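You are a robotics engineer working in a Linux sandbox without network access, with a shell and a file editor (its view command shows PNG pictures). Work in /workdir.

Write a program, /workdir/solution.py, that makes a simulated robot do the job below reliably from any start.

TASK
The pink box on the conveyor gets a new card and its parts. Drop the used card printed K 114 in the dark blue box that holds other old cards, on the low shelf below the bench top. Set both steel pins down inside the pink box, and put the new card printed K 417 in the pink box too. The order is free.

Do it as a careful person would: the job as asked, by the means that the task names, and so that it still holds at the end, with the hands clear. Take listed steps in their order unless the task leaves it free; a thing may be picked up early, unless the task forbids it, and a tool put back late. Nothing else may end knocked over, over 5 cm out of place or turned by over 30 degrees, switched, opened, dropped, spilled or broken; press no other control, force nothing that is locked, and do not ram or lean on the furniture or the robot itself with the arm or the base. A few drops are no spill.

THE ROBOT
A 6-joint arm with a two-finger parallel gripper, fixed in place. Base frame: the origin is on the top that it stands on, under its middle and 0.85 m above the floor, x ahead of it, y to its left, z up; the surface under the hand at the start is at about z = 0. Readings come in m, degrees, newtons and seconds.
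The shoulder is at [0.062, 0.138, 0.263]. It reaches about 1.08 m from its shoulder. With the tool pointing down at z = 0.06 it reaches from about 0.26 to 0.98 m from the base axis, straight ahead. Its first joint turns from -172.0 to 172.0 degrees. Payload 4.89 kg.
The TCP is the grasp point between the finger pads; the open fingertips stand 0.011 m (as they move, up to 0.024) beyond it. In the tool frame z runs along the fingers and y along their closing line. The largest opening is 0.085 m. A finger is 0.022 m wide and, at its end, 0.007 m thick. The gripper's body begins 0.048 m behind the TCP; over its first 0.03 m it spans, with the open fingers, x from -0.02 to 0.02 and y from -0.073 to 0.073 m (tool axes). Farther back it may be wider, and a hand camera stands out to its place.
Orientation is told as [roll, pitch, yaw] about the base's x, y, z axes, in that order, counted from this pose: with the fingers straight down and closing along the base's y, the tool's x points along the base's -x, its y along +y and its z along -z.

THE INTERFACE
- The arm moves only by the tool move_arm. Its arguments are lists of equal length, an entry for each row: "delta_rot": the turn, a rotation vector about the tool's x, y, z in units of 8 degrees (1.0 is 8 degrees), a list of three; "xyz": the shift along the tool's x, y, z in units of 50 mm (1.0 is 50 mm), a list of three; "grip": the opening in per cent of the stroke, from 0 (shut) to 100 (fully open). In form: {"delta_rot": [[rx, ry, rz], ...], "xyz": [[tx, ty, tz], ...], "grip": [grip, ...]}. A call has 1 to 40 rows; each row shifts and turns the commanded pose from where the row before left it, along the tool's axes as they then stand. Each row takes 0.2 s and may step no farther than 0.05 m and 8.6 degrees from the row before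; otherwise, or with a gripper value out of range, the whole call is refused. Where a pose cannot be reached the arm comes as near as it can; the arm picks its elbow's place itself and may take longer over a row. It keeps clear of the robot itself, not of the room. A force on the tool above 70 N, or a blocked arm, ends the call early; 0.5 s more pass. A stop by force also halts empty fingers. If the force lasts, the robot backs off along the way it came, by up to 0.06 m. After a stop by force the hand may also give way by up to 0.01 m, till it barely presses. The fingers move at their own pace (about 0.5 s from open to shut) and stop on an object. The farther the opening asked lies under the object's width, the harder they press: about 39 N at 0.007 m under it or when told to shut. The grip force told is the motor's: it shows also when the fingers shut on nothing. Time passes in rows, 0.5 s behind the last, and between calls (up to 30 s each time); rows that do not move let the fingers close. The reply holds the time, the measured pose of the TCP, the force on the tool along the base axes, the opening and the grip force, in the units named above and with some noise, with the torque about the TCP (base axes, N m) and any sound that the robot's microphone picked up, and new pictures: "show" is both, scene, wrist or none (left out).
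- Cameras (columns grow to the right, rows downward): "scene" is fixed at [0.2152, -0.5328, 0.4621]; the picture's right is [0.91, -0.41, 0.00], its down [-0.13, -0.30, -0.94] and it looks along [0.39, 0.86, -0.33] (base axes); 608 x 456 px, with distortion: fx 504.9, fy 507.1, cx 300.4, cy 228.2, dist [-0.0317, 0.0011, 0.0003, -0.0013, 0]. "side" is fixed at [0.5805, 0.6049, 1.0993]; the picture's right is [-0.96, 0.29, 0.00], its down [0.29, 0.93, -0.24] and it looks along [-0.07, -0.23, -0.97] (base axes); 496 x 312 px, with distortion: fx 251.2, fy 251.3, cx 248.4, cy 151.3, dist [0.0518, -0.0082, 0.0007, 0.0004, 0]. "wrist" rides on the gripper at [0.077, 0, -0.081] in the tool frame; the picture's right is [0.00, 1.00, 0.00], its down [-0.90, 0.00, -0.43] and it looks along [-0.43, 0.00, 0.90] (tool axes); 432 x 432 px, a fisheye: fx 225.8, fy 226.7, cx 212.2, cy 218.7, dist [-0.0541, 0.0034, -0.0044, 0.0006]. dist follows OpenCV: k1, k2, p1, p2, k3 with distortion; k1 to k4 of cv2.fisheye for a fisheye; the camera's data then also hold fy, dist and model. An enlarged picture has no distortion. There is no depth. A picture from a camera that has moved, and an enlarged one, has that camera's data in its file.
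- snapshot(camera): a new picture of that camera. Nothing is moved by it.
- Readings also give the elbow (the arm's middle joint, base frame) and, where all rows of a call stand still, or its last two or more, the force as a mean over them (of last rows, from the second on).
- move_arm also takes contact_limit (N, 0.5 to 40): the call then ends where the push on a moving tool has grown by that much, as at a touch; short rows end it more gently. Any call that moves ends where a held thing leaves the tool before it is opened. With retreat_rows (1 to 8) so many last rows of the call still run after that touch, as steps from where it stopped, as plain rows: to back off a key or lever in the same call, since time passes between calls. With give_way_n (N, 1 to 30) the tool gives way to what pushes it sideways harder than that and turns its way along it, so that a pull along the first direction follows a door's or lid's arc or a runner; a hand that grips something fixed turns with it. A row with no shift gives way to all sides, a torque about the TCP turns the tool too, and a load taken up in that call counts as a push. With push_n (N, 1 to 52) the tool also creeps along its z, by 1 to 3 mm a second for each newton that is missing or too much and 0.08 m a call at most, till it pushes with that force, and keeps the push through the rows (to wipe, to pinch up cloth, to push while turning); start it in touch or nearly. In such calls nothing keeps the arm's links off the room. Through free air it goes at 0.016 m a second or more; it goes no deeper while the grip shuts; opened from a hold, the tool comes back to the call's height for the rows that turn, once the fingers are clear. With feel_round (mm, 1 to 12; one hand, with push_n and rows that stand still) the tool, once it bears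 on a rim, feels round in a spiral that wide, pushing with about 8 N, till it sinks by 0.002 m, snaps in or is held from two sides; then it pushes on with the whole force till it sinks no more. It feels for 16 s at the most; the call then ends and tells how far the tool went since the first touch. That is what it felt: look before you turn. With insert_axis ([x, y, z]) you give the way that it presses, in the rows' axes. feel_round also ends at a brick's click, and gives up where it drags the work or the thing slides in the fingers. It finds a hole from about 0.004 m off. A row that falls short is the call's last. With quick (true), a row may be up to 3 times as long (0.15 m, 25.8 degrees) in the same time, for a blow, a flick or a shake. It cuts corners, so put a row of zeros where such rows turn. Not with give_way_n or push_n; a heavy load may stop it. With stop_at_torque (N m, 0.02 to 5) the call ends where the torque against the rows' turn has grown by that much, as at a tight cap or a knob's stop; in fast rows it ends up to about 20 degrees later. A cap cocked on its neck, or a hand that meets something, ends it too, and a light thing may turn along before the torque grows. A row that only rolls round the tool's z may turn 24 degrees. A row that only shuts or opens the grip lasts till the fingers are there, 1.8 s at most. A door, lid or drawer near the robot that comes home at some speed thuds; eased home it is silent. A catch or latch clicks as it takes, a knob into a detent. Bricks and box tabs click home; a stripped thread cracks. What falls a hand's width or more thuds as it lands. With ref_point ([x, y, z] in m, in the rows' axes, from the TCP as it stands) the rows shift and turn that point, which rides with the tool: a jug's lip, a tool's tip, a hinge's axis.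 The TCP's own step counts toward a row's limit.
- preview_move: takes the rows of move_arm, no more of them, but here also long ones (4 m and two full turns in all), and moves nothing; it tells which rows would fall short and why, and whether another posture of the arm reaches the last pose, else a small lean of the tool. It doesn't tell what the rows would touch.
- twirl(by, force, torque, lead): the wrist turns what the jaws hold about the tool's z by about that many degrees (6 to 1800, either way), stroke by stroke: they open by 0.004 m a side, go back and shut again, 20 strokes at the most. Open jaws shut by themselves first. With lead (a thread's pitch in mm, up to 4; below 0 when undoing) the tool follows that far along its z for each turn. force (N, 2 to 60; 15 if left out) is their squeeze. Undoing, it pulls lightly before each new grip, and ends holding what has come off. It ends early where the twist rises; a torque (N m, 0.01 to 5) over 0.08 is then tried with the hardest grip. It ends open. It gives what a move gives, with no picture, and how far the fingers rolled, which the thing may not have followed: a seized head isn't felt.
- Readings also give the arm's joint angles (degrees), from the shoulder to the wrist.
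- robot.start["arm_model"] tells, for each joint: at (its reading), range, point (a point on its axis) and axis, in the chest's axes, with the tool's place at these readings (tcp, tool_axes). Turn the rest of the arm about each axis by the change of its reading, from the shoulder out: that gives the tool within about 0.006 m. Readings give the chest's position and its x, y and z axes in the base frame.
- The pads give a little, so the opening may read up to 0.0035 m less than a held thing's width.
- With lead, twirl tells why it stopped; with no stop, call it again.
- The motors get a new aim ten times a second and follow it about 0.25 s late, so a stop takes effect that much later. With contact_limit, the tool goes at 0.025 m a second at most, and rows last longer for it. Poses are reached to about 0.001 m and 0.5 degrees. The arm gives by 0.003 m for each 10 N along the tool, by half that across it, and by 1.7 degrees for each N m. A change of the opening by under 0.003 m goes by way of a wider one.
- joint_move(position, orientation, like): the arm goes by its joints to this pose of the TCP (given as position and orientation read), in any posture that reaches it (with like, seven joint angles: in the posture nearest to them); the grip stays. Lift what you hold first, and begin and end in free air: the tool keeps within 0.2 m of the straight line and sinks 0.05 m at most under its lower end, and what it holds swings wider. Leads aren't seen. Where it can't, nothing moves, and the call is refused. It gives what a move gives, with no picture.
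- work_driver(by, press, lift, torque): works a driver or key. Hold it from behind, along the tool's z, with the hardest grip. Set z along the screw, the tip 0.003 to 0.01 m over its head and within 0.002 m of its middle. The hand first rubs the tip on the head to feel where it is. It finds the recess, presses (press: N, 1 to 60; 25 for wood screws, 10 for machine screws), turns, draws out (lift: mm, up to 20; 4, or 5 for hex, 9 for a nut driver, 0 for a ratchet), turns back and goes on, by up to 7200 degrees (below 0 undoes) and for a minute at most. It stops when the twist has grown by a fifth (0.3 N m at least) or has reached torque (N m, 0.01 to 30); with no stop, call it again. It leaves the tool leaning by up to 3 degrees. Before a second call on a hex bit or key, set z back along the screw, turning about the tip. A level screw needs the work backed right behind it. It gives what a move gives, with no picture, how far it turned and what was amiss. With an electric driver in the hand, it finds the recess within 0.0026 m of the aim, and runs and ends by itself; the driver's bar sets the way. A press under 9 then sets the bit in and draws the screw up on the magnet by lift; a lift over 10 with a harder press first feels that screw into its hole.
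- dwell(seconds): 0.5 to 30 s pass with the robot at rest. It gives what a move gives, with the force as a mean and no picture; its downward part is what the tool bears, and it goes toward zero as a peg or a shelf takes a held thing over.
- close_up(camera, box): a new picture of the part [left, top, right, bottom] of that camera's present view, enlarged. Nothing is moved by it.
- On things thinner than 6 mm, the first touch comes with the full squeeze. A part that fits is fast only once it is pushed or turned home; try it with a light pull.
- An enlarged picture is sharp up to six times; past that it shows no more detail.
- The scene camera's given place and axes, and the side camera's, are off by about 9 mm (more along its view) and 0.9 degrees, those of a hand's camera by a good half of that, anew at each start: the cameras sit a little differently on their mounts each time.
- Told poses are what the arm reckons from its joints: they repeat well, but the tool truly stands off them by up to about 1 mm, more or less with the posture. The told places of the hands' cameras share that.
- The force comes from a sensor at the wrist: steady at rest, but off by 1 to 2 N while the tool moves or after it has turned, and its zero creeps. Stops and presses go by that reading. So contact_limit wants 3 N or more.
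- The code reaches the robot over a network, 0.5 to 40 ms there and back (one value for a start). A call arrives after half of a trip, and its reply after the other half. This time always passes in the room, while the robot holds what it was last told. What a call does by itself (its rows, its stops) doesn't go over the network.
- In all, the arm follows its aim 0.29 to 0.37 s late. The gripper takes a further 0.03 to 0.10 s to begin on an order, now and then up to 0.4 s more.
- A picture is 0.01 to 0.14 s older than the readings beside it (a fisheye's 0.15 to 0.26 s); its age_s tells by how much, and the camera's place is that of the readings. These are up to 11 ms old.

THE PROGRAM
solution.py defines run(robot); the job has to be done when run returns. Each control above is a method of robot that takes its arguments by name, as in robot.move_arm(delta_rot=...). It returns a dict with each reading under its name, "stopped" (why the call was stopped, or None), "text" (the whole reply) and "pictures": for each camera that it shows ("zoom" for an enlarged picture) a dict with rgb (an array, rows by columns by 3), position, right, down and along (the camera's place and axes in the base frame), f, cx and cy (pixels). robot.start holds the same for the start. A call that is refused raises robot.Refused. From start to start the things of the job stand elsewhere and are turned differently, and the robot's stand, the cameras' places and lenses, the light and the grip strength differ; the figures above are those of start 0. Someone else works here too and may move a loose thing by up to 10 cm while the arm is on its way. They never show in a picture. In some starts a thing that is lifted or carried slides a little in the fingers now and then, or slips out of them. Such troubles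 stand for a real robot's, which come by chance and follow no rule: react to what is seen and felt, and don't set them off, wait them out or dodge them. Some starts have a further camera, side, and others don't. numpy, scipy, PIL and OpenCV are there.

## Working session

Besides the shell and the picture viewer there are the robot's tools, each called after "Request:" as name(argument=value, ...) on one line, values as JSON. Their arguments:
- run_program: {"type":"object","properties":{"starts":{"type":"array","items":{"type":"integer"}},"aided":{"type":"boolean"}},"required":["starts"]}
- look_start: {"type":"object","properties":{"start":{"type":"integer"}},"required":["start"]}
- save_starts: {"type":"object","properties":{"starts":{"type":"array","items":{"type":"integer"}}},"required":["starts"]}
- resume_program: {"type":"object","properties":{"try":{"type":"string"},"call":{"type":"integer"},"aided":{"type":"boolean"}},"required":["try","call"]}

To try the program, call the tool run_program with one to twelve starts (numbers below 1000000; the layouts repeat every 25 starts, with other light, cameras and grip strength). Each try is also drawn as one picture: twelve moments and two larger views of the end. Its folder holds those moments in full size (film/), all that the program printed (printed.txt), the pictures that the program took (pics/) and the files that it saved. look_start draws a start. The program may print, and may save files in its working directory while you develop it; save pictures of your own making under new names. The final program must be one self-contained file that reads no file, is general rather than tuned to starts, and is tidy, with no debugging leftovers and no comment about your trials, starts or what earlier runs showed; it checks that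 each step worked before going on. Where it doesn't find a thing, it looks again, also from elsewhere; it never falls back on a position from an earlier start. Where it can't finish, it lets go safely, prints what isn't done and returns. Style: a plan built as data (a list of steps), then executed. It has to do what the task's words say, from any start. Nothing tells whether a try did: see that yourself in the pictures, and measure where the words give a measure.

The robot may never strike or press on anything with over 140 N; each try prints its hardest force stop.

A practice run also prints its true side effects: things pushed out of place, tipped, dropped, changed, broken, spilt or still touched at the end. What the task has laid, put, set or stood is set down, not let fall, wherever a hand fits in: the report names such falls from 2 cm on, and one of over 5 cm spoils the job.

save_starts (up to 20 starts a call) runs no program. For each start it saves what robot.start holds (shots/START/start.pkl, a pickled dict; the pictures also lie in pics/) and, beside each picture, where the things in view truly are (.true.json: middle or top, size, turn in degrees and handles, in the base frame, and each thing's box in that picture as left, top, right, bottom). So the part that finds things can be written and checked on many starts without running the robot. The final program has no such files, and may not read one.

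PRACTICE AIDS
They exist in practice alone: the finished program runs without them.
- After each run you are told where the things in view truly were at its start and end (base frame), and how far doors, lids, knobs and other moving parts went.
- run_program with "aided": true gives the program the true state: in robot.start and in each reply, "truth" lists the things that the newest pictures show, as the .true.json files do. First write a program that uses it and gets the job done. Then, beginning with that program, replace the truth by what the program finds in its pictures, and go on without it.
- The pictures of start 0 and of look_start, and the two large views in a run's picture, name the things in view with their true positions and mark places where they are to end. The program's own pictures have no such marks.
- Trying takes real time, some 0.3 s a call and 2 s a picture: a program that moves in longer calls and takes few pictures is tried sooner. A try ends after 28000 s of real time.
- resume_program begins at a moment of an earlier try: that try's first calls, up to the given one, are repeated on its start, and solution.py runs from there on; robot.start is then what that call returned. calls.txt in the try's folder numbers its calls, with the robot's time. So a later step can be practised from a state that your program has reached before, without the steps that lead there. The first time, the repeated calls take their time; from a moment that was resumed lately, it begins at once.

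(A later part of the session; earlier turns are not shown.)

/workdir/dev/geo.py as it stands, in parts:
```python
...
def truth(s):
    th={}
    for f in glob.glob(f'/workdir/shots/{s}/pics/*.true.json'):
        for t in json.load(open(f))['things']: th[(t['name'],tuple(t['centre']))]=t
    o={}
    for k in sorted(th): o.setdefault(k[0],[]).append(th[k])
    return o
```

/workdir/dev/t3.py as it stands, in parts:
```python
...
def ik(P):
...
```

```bash
cd /workdir; cat >> dev/t3.py <<'E'
print('----')
from scipy.optimize import least_squares
B=[];F=[]
for Q,t in D:
    m=re.search(r'\(row (\d+): ([^;]*);',t)
    i=int(m.group(1)) if m else len(Q)
    F+=list(Q[3:i])
    if m and i>3 and 'meet' in m.group(2): B.append((Q[i]+Q[i-1])/2)
B=np.array(B);F=np.array(F)
def elbow(P):
    w,k2,k1,r,h,q1,q2,q3=ik(P);q1=np.radians(q1);n=np.c_[-np.sin(q1),np.cos(q1)]; e=np.c_[np.cos(q1),np.sin(q1)]
    E=np.array([.06,0])+e*.425*np.sin(np.radians(q2))[:,None]
    return E[:,None]+n[:,None]*np.linspace(0,.15,6)[None,:,None]
w,k2,k1,r,h,q1,q2,q3=ik(B); s=(q3<156)&(k1[:,2]>.4)
for i in np.where(s)[0]: print(int(q1[i]),int(q2[i]),int(q3[i]),end=' | ')
s2=(q3<155)&(k1[:,2]<.2)
def pl(x,P):
    w,k2,k1,*_=ik(P); pts=np.stack([k1+(k2-k1)*t for t in np.linspace(x[4],x[5],6)],1)
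    return np.linalg.norm(np.maximum(np.abs(pts-[0,0,x[2]-.03])-[x[0],x[1],.03],0),axis=2).min(1)-x[3]
o=least_squares(lambda x:pl(x,B[s2]),[.17,.15,.1,.05,0,1],loss='soft_l1',f_scale=.005);print('\n',o.x.round(3),np.sort(o.fun).round(3),np.sort(pl(o.x,F))[:10])
E
python dev/t3.py | sed -n '/----/,$p'
```

```text
----
34 -22 143 | -112 -52 146 | -32 -42 149 | -14 -60 133 | -102 -67 132 | -20 -46 130 | -84 -32 149 | 14 -50 145 | 77 -20 122 | 56 -15 102 | 70 -17 119 | -62 -54 151 | -26 -55 142 | 71 -17 126 | -102 -49 153 | 65 -16 125 | 23 -40 155 | 76 -34 140 | -49 -56 136 | 78 -41 154 | 14 -49 139 | 49 -16 144 | 37 -20 150 | 50 -16 107 | 66 -16 133 | 72 -18 124 | 33 -24 153 | -4 -70 133 | -77 -59 148 | 81 -62 150 | 51 -16 146 | -95 -57 142 | -28 -54 148 | -82 -67 155 | -6 -48 150 | 69 -18 124 | 58 -15 116 | -29 -53 145 | -87 -48 147 | 78 -67 150 | -58 -59 148 | 13 -62 147 | -94 -57 141 | -66 -25 140 | -82 -56 144 | 77 -20 109 | 13 -56 143 | 53 -15 111 | -90 -56 148 | -27 -32 150 | 46 -17 145 | -33 -39 140 | 14 -48 151 | 50 -16 107 | -20 -68 130 | -87 -64 134 | 79 -21 108 | 13 -45 152 | 63 -17 150 | 53 -16 110 | -13 -58 141 | -128 -65 144 | 1 -48 155 | -11 -51 153 | 
 [0.226 0.331 0.167 0.001 0.088 0.897] [-0.001 -0.001 -0.001 -0.001 -0.001 -0.001 -0.001 -0.001 -0.001 -0.001
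 -0.001 -0.001 -0.001 -0.001 -0.001 -0.001 -0.001 -0.001 -0.001 -0.001
 -0.001 -0.001 -0.001 -0.001 -0.001 -0.001 -0.001 -0.001 -0.001 -0.001
 -0.     0.     0.001  0.001  0.002  0.002  0.002  0.002  0.002  0.003
  0.004  0.004  0.027] [-0.00080927 -0.00080927 -0.00080927 -0.00080927 -0.00080927 -0.00080927
 -0.00080927 -0.00080927 -0.00080927 -0.00080927]
```

```bash
cd /workdir; cat >> dev/t3.py <<'E'
print('====')
def pl(x,P):
    w,k2,k1,*_=ik(P); pts=np.stack([k1+(k2-k1)*t for t in np.linspace(x[4],x[5],8)],1)
    d=np.abs(pts-[x[6],0,x[2]-.1])-[x[0],x[1],.1]
    return (np.linalg.norm(np.maximum(d,0),axis=2)+np.minimum(d.max(2),0)).min(1)-x[3]
o=least_squares(lambda x:np.r_[pl(x,B[s2]),np.minimum(pl(x,F),0)],[.17,.15,.1,.05,0,1,0],loss='soft_l1',f_scale=.005);print('\n',o.x.round(3),np.sort(pl(o.x,B[s2])).round(3),np.sort(pl(o.x,F))[:10].round(3))
x=[.17,.15,.1,.06,-.2,1.2,0]
print(np.sort(pl(x,B[s2])).round(3),np.sort(pl(x,F))[:30].round(3))
w,k2,k1,r,h,q1,q2,q3=ik(B[s2]);d=pl(x,B[s2])
for i in np.argsort(-d)[:12]: print(d[i].round(3),k1[i].round(3),k2[i].round(3),r[i].round(3),int(q1[i]),int(q3[i]),B[s2][i].round(2))
E
python dev/t3.py | sed -n '/====/,$p'
```

```text
====

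 [0.175 0.165 0.13  0.034 0.06  0.06  0.005] [-0.015 -0.013 -0.011 -0.008 -0.007 -0.006 -0.005 -0.005 -0.005 -0.003
 -0.003 -0.002 -0.002 -0.002 -0.002 -0.002 -0.001 -0.     0.     0.
  0.     0.     0.001  0.002  0.002  0.005  0.005  0.006  0.006  0.006
  0.006  0.007  0.008  0.011  0.012  0.016  0.019  0.019  0.02   0.021
  0.031  0.045  0.073] [-0.01  -0.009 -0.009 -0.006 -0.003 -0.003 -0.002 -0.002 -0.002 -0.002]
[-0.046 -0.037 -0.036 -0.036 -0.036 -0.036 -0.035 -0.03  -0.03  -0.024
 -0.022 -0.018 -0.017 -0.017 -0.014 -0.013 -0.011 -0.011 -0.009 -0.007
 -0.005 -0.005 -0.004 -0.002 -0.001 -0.001  0.001  0.001  0.004  0.005
  0.006  0.006  0.009  0.009  0.01   0.013  0.02   0.021  0.023  0.024
  0.034  0.04   0.057] [-0.043 -0.034 -0.034 -0.034 -0.033 -0.033 -0.033 -0.033 -0.033 -0.033
 -0.033 -0.032 -0.031 -0.031 -0.03  -0.028 -0.028 -0.027 -0.027 -0.025
 -0.024 -0.024 -0.024 -0.024 -0.024 -0.022 -0.021 -0.021 -0.02  -0.019]
0.057 [ 0.146 -0.273  0.136] [ 0.268 -0.237  0.136] 0.286 -73 135 [   0.28   -0.23   -0.13  -13.57   18.06 -120.9 ]
0.04 [ 0.124 -0.233  0.17 ] [ 0.248 -0.203  0.17 ] 0.242 -76 143 [  0.27  -0.3   -0.07   0.     0.   -22.39]
0.034 [ 0.168 -0.218  0.17 ] [ 0.284 -0.165  0.17 ] 0.244 -65 143 [  0.33  -0.26  -0.07   0.     0.   -60.79]
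0.024 [ 0.176 -0.216  0.157] [ 0.289 -0.159  0.157] 0.245 -63 142 [ 0.33 -0.25 -0.09  0.    0.   -5.18]
0.023 [ 0.163 -0.199  0.173] [ 0.277 -0.144  0.173] 0.224 -64 145 [  0.32  -0.15  -0.09  17.21   8.89 -29.87]
0.021 [ 0.169 -0.202  0.166] [ 0.282 -0.145  0.166] 0.229 -63 144 [ 3.4000e-01 -1.9000e-01 -9.0000e-02  9.5000e-01  1.2180e+01 -1.0522e+02]
0.02 [ 0.122 -0.201  0.17 ] [ 0.245 -0.168  0.17 ] 0.211 -74 147 [ 2.7000e-01 -2.6000e-01 -7.0000e-02  0.0000e+00  0.0000e+00 -1.1395e+02]
0.013 [ 0.22  -0.054  0.161] [0.265 0.064 0.161] 0.168 -21 152 [ 0.33 -0.06 -0.06 -9.81 20.73 48.42]
0.01 [0.187 0.097 0.17 ] [0.114 0.201 0.17 ] 0.159 34 154 [ 0.11  0.2  -0.09 10.09 20.33 61.43]
0.009 [ 0.128 -0.159  0.169] [ 0.247 -0.114  0.169] 0.173 -69 152 [ 2.7000e-01 -1.7000e-01 -9.0000e-02 -6.5000e+00  5.2900e+00 -1.1994e+02]
0.009 [ 0.167 -0.14   0.169] [ 0.271 -0.066  0.169] 0.176 -54 152 [  0.35  -0.07  -0.08   6.38 -19.03  52.06]
0.006 [0.075 0.158 0.166] [-0.05   0.176  0.166] 0.159 81 154 [ 1.000e-02  2.200e-01 -9.000e-02 -5.830e+00 -1.676e+01 -3.031e+01]
```

```bash
cd /workdir; cat >> dev/t3.py <<'E'
print('####')
def pl(x,P):
    w,k2,k1,*_=ik(P); pts=np.stack([k1+(k2-k1)*t for t in np.linspace(x[5],x[6],8)],1)
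    d=np.maximum(pts-[x[0],x[2],x[3]],[-.2,x[1],-.1]-pts)
    return (np.linalg.norm(np.maximum(d,0),axis=2)+np.minimum(d.max(2),0)).min(1)-x[4]
o=least_squares(lambda x:np.r_[pl(x,B[s2]),np.minimum(pl(x,F),0)],[.17,-.25,.15,.1,.05,0,1],loss='soft_l1',f_scale=.005);print('\n',o.x.round(3),np.sort(pl(o.x,B[s2])).round(3),np.sort(pl(o.x,F))[:10].round(3))
d=pl(o.x,B[s2])
for i in np.argsort(-d)[:6]: print(d[i].round(3),k1[i].round(3),k2[i].round(3),r[i].round(3),int(q1[i]),int(q3[i]),B[s2][i].round(2).tolist())
E
python dev/t3.py | sed -n '/####/,$p'
```

```text
####

 [ 0.161 -0.222  0.137  0.113  0.055  0.025  0.025] [-0.008 -0.007 -0.007 -0.007 -0.006 -0.005 -0.005 -0.005 -0.005 -0.004
 -0.004 -0.003 -0.003 -0.003 -0.002 -0.001 -0.001 -0.001 -0.    -0.
  0.     0.     0.     0.001  0.001  0.002  0.002  0.002  0.003  0.003
  0.003  0.003  0.003  0.004  0.005  0.006  0.007  0.007  0.009  0.01
  0.012  0.013  0.022] [-0.002 -0.002 -0.001 -0.001 -0.001 -0.001 -0.    -0.    -0.    -0.   ]
0.022 [ 0.22  -0.054  0.161] [0.265 0.064 0.161] 0.168 -21 152 [0.33, -0.06, -0.06, -9.81, 20.73, 48.42]
0.013 [0.225 0.03  0.137] [0.207 0.156 0.137] 0.167 8 150 [0.31, 0.17, -0.1, 0.0, 0.0, 86.88]
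0.012 [ 0.224 -0.037  0.133] [0.256 0.086 0.133] 0.167 -14 150 [0.35, -0.02, -0.09, -17.93, -4.71, -16.59]
0.01 [0.2   0.059 0.166] [0.156 0.179 0.166] 0.152 20 154 [0.25, 0.21, -0.08, 0.0, 0.0, 84.0]
0.009 [ 0.219 -0.019  0.139] [0.239 0.107 0.139] 0.16 -9 151 [0.34, 0.09, -0.1, 0.0, 0.0, -104.41]
0.007 [ 0.214 -0.062  0.143] [0.267 0.053 0.143] 0.166 -24 151 [0.36, 0.01, -0.1, 0.0, 0.0, 47.99]
```

```bash
cd /workdir; cat > dev/plan0.py <<'E'
import numpy as np
from scipy.spatial.transform import Rotation
DOWN=np.diag([-1.,1.,-1.])
SHOULDER=np.array([.06,0,.263])
def tool_axes(pose): return Rotation.from_euler('xyz',np.asarray(pose,float)[...,3:],degrees=True).as_matrix()@DOWN
def turn(a): return Rotation.from_euler('z',a,degrees=True).as_matrix()
def wrap(a,p=360): return (a+p/2)%p-p/2
class Frame:
    def __init__(s,o,yaw): s.o=np.array(o,float); s.yaw=yaw; s.R=turn(yaw)
    def out(s,p): return np.asarray(p,float)@s.R.T+s.o
    def into(s,p): return (np.asarray(p,float)-s.o)@s.R
def posture(P):
    z=tool_axes(P)[:,:,2]; w=P[:,:3]-.242*z; d=w-SHOULDER
    q1=np.arctan2(d[:,1],d[:,0])-np.arcsin(np.minimum(1,.134/np.hypot(d[:,0],d[:,1])))
    n=np.c_[-np.sin(q1),np.cos(q1),0*q1]
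    a=np.cross(n,z); k2=w+.1*a/np.linalg.norm(a,axis=1)[:,None]; k1=k2-.127*n
    return np.degrees(q1),k1,k2
def hand_balls():
    P=[(x,y,z,r) for x in(-.006,.006) for y,z,r in((-.047,.007,.007),(.047,.007,.007),(-.042,.012,.005),(.042,.012,.005),(-.047,-.012,.007),(.047,-.012,.007))]
    P+=[(x,y,-h,.01) for x in(-.008,.008) for y in(-.06,.06) for h in np.linspace(.036,.08,4)]
    P+=[(x,0,-h,.02) for x in(-.037,.079) for h in(.093,.108)]
    P+=[(0,0,-h,.041) for h in np.arange(.115,.27,.025)]
    return np.array(P)
HAND=hand_balls()
def card_points(off): return np.array([(x-off,y,z) for x in np.linspace(-.105,.105,7) for y,z in((-.036,.009),(0,-.009),(.036,.009))])
def boxdist(q,lo,hi):
    d=np.maximum(q-hi,lo-q); return np.sqrt((np.maximum(d,0)**2).sum(-1))+np.minimum(d.max(-1),0)
def room(cell,dark):
    B=[(cell,(-2,.44,-.07),(2,1,.025)),(cell,(-2,.456,-.10),(2,1,0)),(cell,(.05,.5,0),(.35,.9,.148)),(cell,(-2,-.1,-.06),(2,.15,0)),(cell,(.56,.15,-.06),(2,.5,.13)),(cell,(-2,.1,-.06),(-.13,.5,.1)),(cell,(.44,.445,-1),(.5,.5,0))]
    B+=[(dark,(-.149,s*.091-.009,-.3),(.149,s*.091+.009,0)) for s in(-1,1)]+[(dark,(s*.137-.012,-.099,-.3),(s*.137+.012,.099,0)) for s in(-1,1)]
    B.append((Frame((0,0,0),0),(-.2,-.222,.05),(.168,.14,.113)))
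    return B
def clearance(P,B,card):
    R=tool_axes(P); _,k1,k2=posture(P)
    pts=np.r_[HAND[:,:3],card]; rad=np.r_[HAND[:,3]+.01,np.full(len(card),.006),.066,.055,.055]
    X=np.concatenate([P[:,None,:3]+pts@R.transpose(0,2,1),np.stack([k1,(k1+k2)/2,k2+.15*(k2-k1)],1)],1).astype(np.float32)
    c=np.linalg.norm(k1-SHOULDER,axis=1)-.175
    for f,lo,hi in B: c=np.minimum(c,(boxdist(f.into(X),lo,hi)-rad).min(1))
    return c
def miss(P,dark,card):
    q=dark.into(P[:,None,:3]+card@tool_axes(P).transpose(0,2,1))
    ex=np.maximum(np.abs(q[...,:2])-[.125-.02,.0825-.025],0)
    return np.sqrt((ex**2).sum(2).mean(1))+.03*np.linalg.norm(q.mean(1)[:,:2],axis=1)+.02*q.mean(1)[:,2]+3e-6*(2*P[:,3]**2+P[:,4]**2)+1e-4*np.maximum(np.abs(wrap(P[:,5]-dark.yaw,180))-15,0)
def line(a,b,n): return a[...,None,:]+(b-a)[...,None,:]*np.linspace(0,1,n+1)[1:,None]
def routes(cell,dark,off,rng):
    B=room(cell,dark); card=card_points(off); ends=[]
    for flip in(0,180):
      for z in(.04,.16):
        mean=np.r_[dark.o+cell.R@[0,-.04,z],0,0,dark.yaw+flip]; cov=np.diag([.03,.03,.025,10,10+100*z,15+100*z])**2
        for it in range(16):
            P=rng.multivariate_normal(mean,cov,300); P[:,3:5]=np.clip(P[:,3:5],-40,40)
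            cl=clearance(P,B,card); c=miss(P,dark,card)+np.maximum(.001-cl,0)*(.5+.25*it); o=np.argsort(c)[:40]
            d=P[o]-mean; cov=.3*cov+.7*d.T@d/len(d); mean=P[o].mean(0)
        if cl[o[0]]>0: ends.append((c[o[0]],P[o[0]]))
    for c,end in sorted(ends,key=lambda e:e[0]):
        n=500; entry=np.tile(end,(n,1)); entry[:,:3]+=np.c_[rng.normal(0,.08,n),rng.uniform(-.14,0,n),rng.uniform(0,.05,n)]@cell.R.T
        entry[:,3:5]*=rng.uniform(0.2,1.2,(n,1)); entry[:,5]+=rng.normal(0,15,n)
        top=entry.copy(); top[:,2]=.22; top[:,3:5]*=rng.uniform(0,1,(n,1)); top[:,:2]+=rng.normal(0,.04,(n,2))
        path=np.concatenate([line(np.tile(end,(n,1)),entry,8),line(entry,top,12)],1)
        cl=clearance(path.reshape(-1,6),B,card).reshape(n,-1)
        sc=np.minimum(cl,.02).mean(1)+np.minimum(cl.min(1),.002)*5-.02*np.linalg.norm((entry-end)*[1,1,1,.002,.002,.002],axis=1); i=sc.argmax()
        if cl[i].min()>-.002: yield c,[top[i],entry[i],end],cl[i]
E
cat > dev/t4.py <<'E'
import sys,time; sys.path.insert(0,'dev')
from geo import truth; from plan0 import *
np.set_printoptions(suppress=True,linewidth=200)
for s in range(25):
    T=truth(s); p=T['plastic box'][0]; cell=Frame(np.r_[p['centre'][:2],0]-turn(p['yaw'])@[.2,.7,0],p['yaw']); b=T['small plastic box'][0]; dark=Frame(np.r_[b['centre'][:2],-.149],b['yaw']+90)
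    t=time.time()
    for c,w,cl in routes(cell,dark,.025,np.random.default_rng(0)):
        f=lambda P:np.r_[cell.into(P[:3]).round(3),P[3:5].round(),wrap(P[5]-cell.yaw).round()].tolist()
        q=dark.into(w[2][:3]+card_points(.025)@tool_axes(w[2]).T)
        print(s,round(c,4),'over',(np.abs(q[:,:2])-[.125,.0825]).max(0).round(3),f(w[2]),f(w[1]),cl.min().round(3),round(time.time()-t,1)); break
    else: print(s,'none')
E
python dev/t4.py
```

```text
0 0.0078 over [-0.02  -0.026] [0.314, 0.379, 0.004, -4.0, -35.0, 120.0] [0.322, 0.337, 0.034, -5.0, -40.0, 111.0] 0.007 4.1
1 0.007 over [-0.02  -0.026] [0.317, 0.378, -0.009, -0.0, -34.0, 90.0] [0.33, 0.337, 0.007, -1.0, -40.0, 91.0] 0.007 3.2
2 0.0063 over [-0.02  -0.046] [0.27, 0.444, 0.156, 2.0, 9.0, -59.0] [0.287, 0.417, 0.203, 2.0, 10.0, -59.0] 0.008 2.9
3 0.0038 over [-0.02  -0.044] [0.346, 0.376, 0.042, 1.0, -0.0, 136.0] [0.34, 0.314, 0.09, 0.0, -0.0, 149.0] 0.008 3.5
4 0.0016 over [-0.02  -0.041] [0.229, 0.355, -0.085, -1.0, 10.0, 9.0] [0.241, 0.333, -0.042, -0.0, 6.0, 14.0] 0.004 2.0
5 0.0066 over [-0.02  -0.041] [0.327, 0.44, 0.156, 2.0, 14.0, -69.0] [0.331, 0.411, 0.185, 2.0, 15.0, -64.0] 0.011 3.1
6 0.0105 over [-0.007 -0.013] [0.206, 0.412, 0.092, 3.0, 23.0, 24.0] [0.229, 0.365, 0.12, 2.0, 14.0, 12.0] 0.009 2.5
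7 0.0062 over [-0.02  -0.028] [0.258, 0.417, 0.048, 5.0, 27.0, -88.0] [0.215, 0.369, 0.078, 2.0, 9.0, -102.0] 0.005 3.5
8 0.0042 over [-0.02  -0.042] [0.253, 0.421, 0.052, 3.0, -0.0, 2.0] [0.247, 0.377, 0.088, 3.0, -0.0, 14.0] 0.007 2.2
9 0.0063 over [-0.02  -0.046] [0.301, 0.413, 0.146, -1.0, -11.0, 125.0] [0.29, 0.396, 0.194, -1.0, -11.0, 114.0] 0.007 3.5
10 -0.0019 over [-0.021 -0.045] [0.242, 0.354, -0.277, -1.0, 17.0, 23.0] [0.243, 0.354, -0.237, -1.0, 13.0, 22.0] -0.001 2.6
11 -0.0008 over [-0.02  -0.045] [0.194, 0.335, -0.188, -3.0, 0.0, -12.0] [0.196, 0.335, -0.148, -2.0, 0.0, -12.0] 0.001 2.6
12 0.0037 over [-0.02  -0.046] [0.34, 0.334, 0.017, -0.0, -10.0, 94.0] [0.353, 0.322, 0.063, -0.0, -12.0, 102.0] 0.006 4.0
13 -0.0006 over [-0.02  -0.046] [0.276, 0.325, -0.181, 2.0, -0.0, 179.0] [0.277, 0.325, -0.14, 2.0, -0.0, 179.0] 0.002 2.6
14 0.0057 over [-0.02  -0.025] [0.252, 0.425, 0.053, -4.0, 23.0, -152.0] [0.245, 0.376, 0.101, -2.0, 13.0, -162.0] 0.007 3.4
15 -0.0001 over [-0.02  -0.036] [0.271, 0.365, -0.166, 0.0, 0.0, 13.0] [0.273, 0.35, -0.121, 0.0, 0.0, 11.0] -0.002 2.3
16 0.0061 over [-0.02  -0.025] [0.31, 0.37, 0.012, -4.0, -26.0, 117.0] [0.311, 0.315, 0.018, -4.0, -28.0, 122.0] 0.007 4.3
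17 0.0025 over [-0.02  -0.025] [0.245, 0.367, -0.119, -12.0, 13.0, 176.0] [0.195, 0.337, -0.07, -3.0, 3.0, 166.0] 0.003 2.5
18 0.0012 over [-0.02  -0.047] [0.274, 0.341, -0.133, -12.0, -0.0, -2.0] [0.294, 0.335, -0.083, -11.0, -0.0, 5.0] 0.003 2.3
19 0.0038 over [-0.02  -0.046] [0.177, 0.38, 0.04, 1.0, -0.0, 40.0] [0.184, 0.337, 0.09, 1.0, -0.0, 29.0] 0.007 3.3
20 -0.0015 over [-0.02  -0.044] [0.274, 0.351, -0.236, -2.0, 11.0, 27.0] [0.267, 0.347, -0.201, -2.0, 11.0, 30.0] 0.001 2.5
21 0.0015 over [-0.02  -0.037] [0.226, 0.357, -0.091, 1.0, -2.0, -163.0] [0.057, 0.313, -0.054, 1.0, -2.0, -158.0] 0.004 4.9
22 -0.0009 over [-0.02  -0.043] [0.257, 0.347, -0.202, 4.0, -0.0, 179.0] [0.258, 0.347, -0.161, 3.0, -0.0, 179.0] 0.001 2.5
23 -0.0007 over [-0.019 -0.043] [0.172, 0.333, -0.204, -3.0, -5.0, 19.0] [0.165, 0.329, -0.169, -3.0, -5.0, 21.0] 0.001 2.3
24 0.0039 over [-0.02  -0.045] [0.225, 0.401, 0.037, 1.0, 7.0, -92.0] [0.299, 0.379, 0.072, 0.0, 3.0, -86.0] 0.005 3.2
```

```bash
cd /workdir; python - <<'E'
s=open('dev/plan0.py').read()
s=s.replace("def room(cell,dark):","def room(cell,dark,top=.025):").replace("(2,1,.025)","(2,1,top)")
s=s.replace("B=room(cell,dark); card","B=room(cell,dark,1); card").replace("    for c,end in sorted","    B=room(cell,dark)\n    for c,end in sorted")
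s=s.replace(".02*q.mean(1)[:,2]",".02*np.abs(q.mean(1)[:,2]-.02)")
open('dev/plan0.py','w').write(s)
E
python dev/t4.py
```

```text
0 0.0208 over [0.001 0.009] [0.354, 0.368, -0.081, -5.0, -39.0, 164.0] [0.322, 0.296, -0.041, -4.0, -27.0, 163.0] 0.009 4.2
1 0.0244 over [-0.007  0.004] [0.281, 0.36, -0.017, -7.0, -40.0, 18.0] [0.307, 0.313, 0.017, -2.0, -11.0, 33.0] 0.01 3.3
2 0.0099 over [-0.001 -0.016] [0.283, 0.375, -0.114, -19.0, 2.0, 126.0] [0.329, 0.311, -0.114, -5.0, 0.0, 147.0] 0.002 3.8
3 0.0003 over [-0.02  -0.039] [0.342, 0.372, -0.126, -2.0, -1.0, 136.0] [0.396, 0.294, -0.085, -2.0, -0.0, 156.0] 0.007 2.4
4 0.0012 over [-0.02  -0.041] [0.229, 0.355, -0.084, -1.0, 9.0, 9.0] [0.24, 0.334, -0.041, -0.0, 5.0, 14.0] 0.004 2.4
5 0.0215 over [0.006 0.008] [0.334, 0.374, -0.048, 5.0, 40.0, -22.0] [0.303, 0.302, -0.008, 3.0, 27.0, -23.0] 0.01 3.9
6 0.0205 over [ 0.015 -0.006] [0.21, 0.367, -0.075, 18.0, 21.0, 41.0] [0.314, 0.324, -0.048, 16.0, 19.0, 27.0] 0.002 2.3
7 0.0204 over [0.004 0.003] [0.266, 0.365, -0.051, -0.0, 40.0, -144.0] [0.269, 0.318, -0.01, -0.0, 28.0, -170.0] 0.008 3.9
8 0.0134 over [-0.018 -0.008] [0.254, 0.384, -0.102, 30.0, 2.0, 5.0] [0.309, 0.319, -0.07, 7.0, 0.0, 10.0] 0.006 2.2
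9 0.0242 over [0.012 0.01 ] [0.335, 0.373, -0.078, -11.0, -40.0, 166.0] [0.321, 0.315, -0.039, -10.0, -36.0, 166.0] 0.007 3.0
10 0.0 over [-0.02  -0.046] [0.241, 0.354, -0.126, 0.0, -0.0, 22.0] [0.254, 0.313, -0.087, 0.0, -0.0, 35.0] 0.013 2.3
11 0.0 over [-0.02  -0.046] [0.243, 0.326, -0.126, 0.0, 0.0, 168.0] [0.259, 0.318, -0.101, 0.0, 0.0, -180.0] 0.018 2.2
12 0.0 over [-0.02  -0.046] [0.34, 0.334, -0.126, 1.0, -0.0, 94.0] [0.366, 0.277, -0.094, 1.0, -0.0, 130.0] 0.007 2.5
13 0.0 over [-0.02  -0.046] [0.226, 0.326, -0.126, 0.0, 0.0, -1.0] [0.299, 0.315, -0.088, 0.0, 0.0, -8.0] 0.011 2.3
14 0.0125 over [-0.001 -0.019] [0.225, 0.369, -0.101, 27.0, 17.0, 40.0] [0.145, 0.273, -0.073, 29.0, 19.0, 63.0] 0.007 3.2
15 0.0005 over [-0.02  -0.032] [0.272, 0.361, -0.126, 2.0, -0.0, 13.0] [0.26, 0.325, -0.079, 1.0, -0.0, 8.0] 0.005 2.4
16 0.0002 over [-0.02  -0.046] [0.325, 0.382, -0.127, -1.0, -4.0, 116.0] [0.357, 0.268, -0.117, -1.0, -4.0, 143.0] 0.001 2.0
17 0.0022 over [-0.019 -0.025] [0.245, 0.367, -0.12, -12.0, 13.0, 176.0] [0.195, 0.336, -0.071, -3.0, 3.0, 166.0] 0.003 2.2
18 0.0011 over [-0.02  -0.046] [0.274, 0.341, -0.093, -8.0, 0.0, -2.0] [0.294, 0.335, -0.043, -8.0, 0.0, 4.0] 0.005 2.1
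19 0.0005 over [-0.02  -0.034] [0.185, 0.37, -0.126, 2.0, -0.0, 40.0] [0.302, 0.301, -0.091, 2.0, -0.0, 20.0] 0.002 2.4
20 0.0 over [-0.02  -0.046] [0.273, 0.352, -0.126, -0.0, -0.0, 28.0] [0.276, 0.319, -0.086, -0.0, -0.0, 33.0] 0.016 2.5
21 0.0001 over [-0.02  -0.046] [0.175, 0.351, -0.126, -2.0, 0.0, 17.0] [0.031, 0.32, -0.081, -1.0, 0.0, 22.0] 0.006 2.3
22 0.0 over [-0.02  -0.046] [0.207, 0.351, -0.126, -0.0, 0.0, -1.0] [0.194, 0.315, -0.079, -0.0, 0.0, -6.0] 0.014 2.5
23 0.0003 over [-0.02  -0.045] [0.171, 0.335, -0.127, -4.0, -3.0, 18.0] [0.117, 0.333, -0.08, -5.0, -4.0, 19.0] 0.009 2.4
24 0.0003 over [-0.02  -0.046] [0.224, 0.351, -0.123, -0.0, 7.0, 88.0] [0.031, 0.294, -0.077, -0.0, 8.0, 108.0] 0.001 2.6
```

```bash
cd /workdir; python - <<'E'
s=open('dev/plan0.py').read()
s=s.replace("""for z in(.04,.16):
        mean=np.r_[dark.o+cell.R@[0,-.04,z],0,0,dark.yaw+flip]; cov=np.diag([.03,.03,.025,10,10+100*z,15+100*z])**2""",
"""for z,k in((.023,.25),(.07,1)):
        o=cell.into(dark.o); mean=np.r_[cell.out([o[0],min(o[1],.36),o[2]+z]),0,0,dark.yaw+flip]; cov=np.diag([.025,.015,.025*k,15*k,15*k,15])**2""")
s=s.replace("-40,40","-28,28").replace("3e-6*(2*","4e-6*(2*")
open('dev/plan0.py','w').write(s)
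E
python dev/t4.py
```

```text
0 0.024 over [0.031 0.011] [0.311, 0.377, -0.099, 10.0, 17.0, -31.0] [0.306, 0.296, -0.093, 2.0, 4.0, -29.0] 0.005 4.4
1 0.024 over [0.027 0.013] [0.324, 0.379, -0.115, -14.0, 5.0, -139.0] [0.335, 0.303, -0.073, -10.0, 4.0, -159.0] 0.003 4.0
2 0.0252 over [0.032 0.015] [0.276, 0.378, -0.098, 12.0, 16.0, -31.0] [0.271, 0.297, -0.092, 3.0, 3.0, -29.0] 0.003 4.1
3 0.0003 over [-0.02  -0.038] [0.342, 0.372, -0.126, -2.0, -0.0, 136.0] [0.396, 0.294, -0.085, -1.0, -0.0, 156.0] 0.008 2.3
4 0.0012 over [-0.02  -0.043] [0.228, 0.357, -0.072, -1.0, 1.0, 9.0] [0.31, 0.329, -0.029, -1.0, 1.0, 13.0] 0.005 2.4
5 0.0238 over [0.033 0.009] [0.32, 0.381, -0.116, 16.0, 5.0, -41.0] [0.366, 0.281, -0.073, 8.0, 2.0, -25.0] 0.003 3.8
6 0.021 over [0.011 0.   ] [0.212, 0.367, -0.077, 16.0, 19.0, 44.0] [0.316, 0.345, -0.072, 17.0, 21.0, 29.0] 0.001 2.3
7 0.0222 over [0.022 0.011] [0.269, 0.371, -0.09, 5.0, 17.0, -140.0] [0.18, 0.27, -0.072, 3.0, 12.0, -156.0] 0.002 4.0
8 0.0156 over [-0.018 -0.006] [0.254, 0.382, -0.102, 28.0, 1.0, 5.0] [0.28, 0.331, -0.068, 12.0, 0.0, 15.0] 0.005 2.3
9 0.0296 over [0.028 0.023] [0.288, 0.376, -0.066, 13.0, 28.0, -18.0] [0.342, 0.312, -0.034, 10.0, 21.0, -16.0] 0.008 4.1
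10 0.0 over [-0.02  -0.046] [0.241, 0.354, -0.126, 0.0, 0.0, 22.0] [0.254, 0.313, -0.087, 0.0, 0.0, 35.0] 0.013 2.1
11 0.0 over [-0.02  -0.046] [0.243, 0.326, -0.126, -0.0, 0.0, 168.0] [0.26, 0.318, -0.101, -0.0, 0.0, -180.0] 0.018 2.0
12 0.0 over [-0.02  -0.046] [0.34, 0.334, -0.126, 0.0, -0.0, 94.0] [0.366, 0.277, -0.094, 0.0, -0.0, 130.0] 0.007 2.1
13 0.0 over [-0.02  -0.046] [0.226, 0.326, -0.126, -0.0, -0.0, -1.0] [0.299, 0.315, -0.087, -0.0, -0.0, -8.0] 0.011 2.6
14 0.0211 over [0.011 0.009] [0.256, 0.381, -0.096, -21.0, 11.0, -154.0] [0.318, 0.32, -0.086, -5.0, 2.0, -163.0] 0.003 4.2
15 0.0005 over [-0.02  -0.031] [0.272, 0.36, -0.126, 2.0, 0.0, 13.0] [0.26, 0.325, -0.079, 1.0, 0.0, 8.0] 0.005 2.6
16 0.0002 over [-0.019 -0.046] [0.326, 0.382, -0.127, -2.0, -3.0, 116.0] [0.345, 0.252, -0.112, -1.0, -1.0, 127.0] 0.002 2.3
17 0.0022 over [-0.02  -0.025] [0.245, 0.366, -0.12, -10.0, 11.0, 176.0] [0.195, 0.336, -0.071, -2.0, 2.0, 166.0] 0.003 2.5
18 0.0012 over [-0.02  -0.046] [0.274, 0.339, -0.073, -4.0, 1.0, -2.0] [0.348, 0.327, -0.035, -3.0, 0.0, -9.0] 0.004 2.3
19 0.0004 over [-0.02  -0.034] [0.185, 0.37, -0.126, 2.0, -0.0, 40.0] [0.303, 0.301, -0.091, 2.0, -0.0, 20.0] 0.002 2.4
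20 0.0 over [-0.02  -0.046] [0.273, 0.352, -0.126, -0.0, -0.0, 28.0] [0.276, 0.319, -0.086, -0.0, -0.0, 32.0] 0.015 2.4
21 0.0 over [-0.02  -0.046] [0.175, 0.351, -0.126, -2.0, 0.0, 17.0] [0.031, 0.32, -0.082, -1.0, 0.0, 22.0] 0.004 2.6
22 0.0 over [-0.02  -0.046] [0.207, 0.35, -0.126, 0.0, -0.0, -1.0] [0.194, 0.315, -0.079, 0.0, -0.0, -6.0] 0.014 2.4
23 0.0003 over [-0.02  -0.046] [0.171, 0.335, -0.128, -3.0, -4.0, 18.0] [0.117, 0.333, -0.081, -4.0, -4.0, 19.0] 0.008 2.5
24 0.0003 over [-0.02  -0.046] [0.224, 0.351, -0.123, -0.0, 7.0, 88.0] [0.031, 0.294, -0.077, -0.0, 8.0, 108.0] 0.001 2.3
```

```bash
cd /workdir; python - <<'E'
s=open('dev/plan0.py').read()
s=s.replace("rng.uniform(0,.05,n)","rng.uniform(-.05,.05,n).clip(0)").replace("rng.normal(0,.08,n)","rng.normal(0,.12,n)*rng.random(n)").replace("rng.normal(0,.04,(n,2))","rng.normal(0,.04,(n,2))*rng.random((n,1))")
open('dev/plan0.py','w').write(s)
E
python dev/t4.py
```

```text
0 0.024 over [0.031 0.011] [0.311, 0.377, -0.099, 10.0, 17.0, -31.0] [0.317, 0.306, -0.09, 2.0, 4.0, -34.0] 0.004 4.3
1 0.024 over [0.027 0.013] [0.324, 0.379, -0.115, -14.0, 5.0, -139.0] [0.333, 0.306, -0.079, -9.0, 3.0, -163.0] 0.003 4.0
2 0.0252 over [0.032 0.015] [0.276, 0.378, -0.098, 12.0, 16.0, -31.0] [0.269, 0.331, -0.098, 2.0, 3.0, -34.0] 0.004 3.9
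3 0.0003 over [-0.02  -0.038] [0.342, 0.372, -0.126, -2.0, -0.0, 136.0] [0.338, 0.319, -0.091, -2.0, -0.0, 157.0] 0.006 2.3
4 0.0012 over [-0.02  -0.043] [0.228, 0.357, -0.072, -1.0, 1.0, 9.0] [0.292, 0.332, -0.04, -1.0, 1.0, -1.0] 0.003 2.3
5 0.0238 over [0.033 0.009] [0.32, 0.381, -0.116, 16.0, 5.0, -41.0] [0.398, 0.278, -0.069, 6.0, 2.0, -33.0] 0.003 4.0
6 0.021 over [0.011 0.   ] [0.212, 0.367, -0.077, 16.0, 19.0, 44.0] [0.344, 0.328, -0.072, 10.0, 12.0, 18.0] 0.002 2.2
7 0.0222 over [0.022 0.011] [0.269, 0.371, -0.09, 5.0, 17.0, -140.0] [0.199, 0.268, -0.09, 4.0, 15.0, -163.0] 0.004 3.4
8 0.0156 over [-0.018 -0.006] [0.254, 0.382, -0.102, 28.0, 1.0, 5.0] [0.259, 0.327, -0.07, 6.0, 0.0, 7.0] 0.005 2.0
9 0.0296 over [0.028 0.023] [0.288, 0.376, -0.066, 13.0, 28.0, -18.0] [0.304, 0.318, -0.025, 10.0, 22.0, -2.0] 0.007 4.5
10 0.0 over [-0.02  -0.046] [0.241, 0.354, -0.126, 0.0, 0.0, 22.0] [0.234, 0.315, -0.094, 0.0, 0.0, 21.0] 0.012 2.3
11 0.0 over [-0.02  -0.046] [0.243, 0.326, -0.126, -0.0, 0.0, 168.0] [0.258, 0.323, -0.105, -0.0, 0.0, 156.0] 0.018 2.6
12 0.0 over [-0.02  -0.046] [0.34, 0.334, -0.126, 0.0, -0.0, 94.0] [0.337, 0.266, -0.091, 0.0, -0.0, 128.0] 0.007 2.2
13 0.0 over [-0.02  -0.046] [0.226, 0.326, -0.126, -0.0, -0.0, -1.0] [0.29, 0.302, -0.094, -0.0, -0.0, -11.0] 0.009 2.6
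14 0.0211 over [0.011 0.009] [0.256, 0.381, -0.096, -21.0, 11.0, -154.0] [0.292, 0.333, -0.096, -6.0, 3.0, -144.0] 0.004 4.3
15 0.0005 over [-0.02  -0.031] [0.272, 0.36, -0.126, 2.0, 0.0, 13.0] [0.282, 0.319, -0.08, 1.0, 0.0, 5.0] 0.006 2.5
16 0.0002 over [-0.019 -0.046] [0.326, 0.382, -0.127, -2.0, -3.0, 116.0] [0.33, 0.292, -0.115, -1.0, -2.0, 143.0] 0.002 2.4
17 0.0022 over [-0.02  -0.025] [0.245, 0.366, -0.12, -10.0, 11.0, 176.0] [0.18, 0.35, -0.074, -5.0, 5.0, -165.0] 0.002 2.6
18 0.0012 over [-0.02  -0.046] [0.274, 0.339, -0.073, -4.0, 1.0, -2.0] [0.4, 0.299, -0.034, -4.0, 1.0, -8.0] 0.003 2.4
19 0.0004 over [-0.02  -0.034] [0.185, 0.37, -0.126, 2.0, -0.0, 40.0] [0.285, 0.314, -0.082, 1.0, -0.0, 20.0] 0.004 2.5
20 0.0 over [-0.02  -0.046] [0.273, 0.352, -0.126, -0.0, -0.0, 28.0] [0.266, 0.313, -0.094, -0.0, -0.0, 27.0] 0.016 2.3
21 0.0 over [-0.02  -0.046] [0.175, 0.351, -0.126, -2.0, 0.0, 17.0] [0.033, 0.329, -0.077, -2.0, 0.0, 22.0] 0.006 2.4
22 0.0 over [-0.02  -0.046] [0.207, 0.35, -0.126, 0.0, -0.0, -1.0] [0.216, 0.317, -0.091, 0.0, -0.0, 4.0] 0.014 2.4
23 0.0003 over [-0.02  -0.046] [0.171, 0.335, -0.128, -3.0, -4.0, 18.0] [0.141, 0.333, -0.092, -4.0, -4.0, 18.0] 0.005 2.3
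24 0.0003 over [-0.02  -0.046] [0.224, 0.351, -0.123, -1.0, 7.0, 88.0] [-0.004, 0.286, -0.106, -1.0, 8.0, 80.0] -0.001 3.2
```

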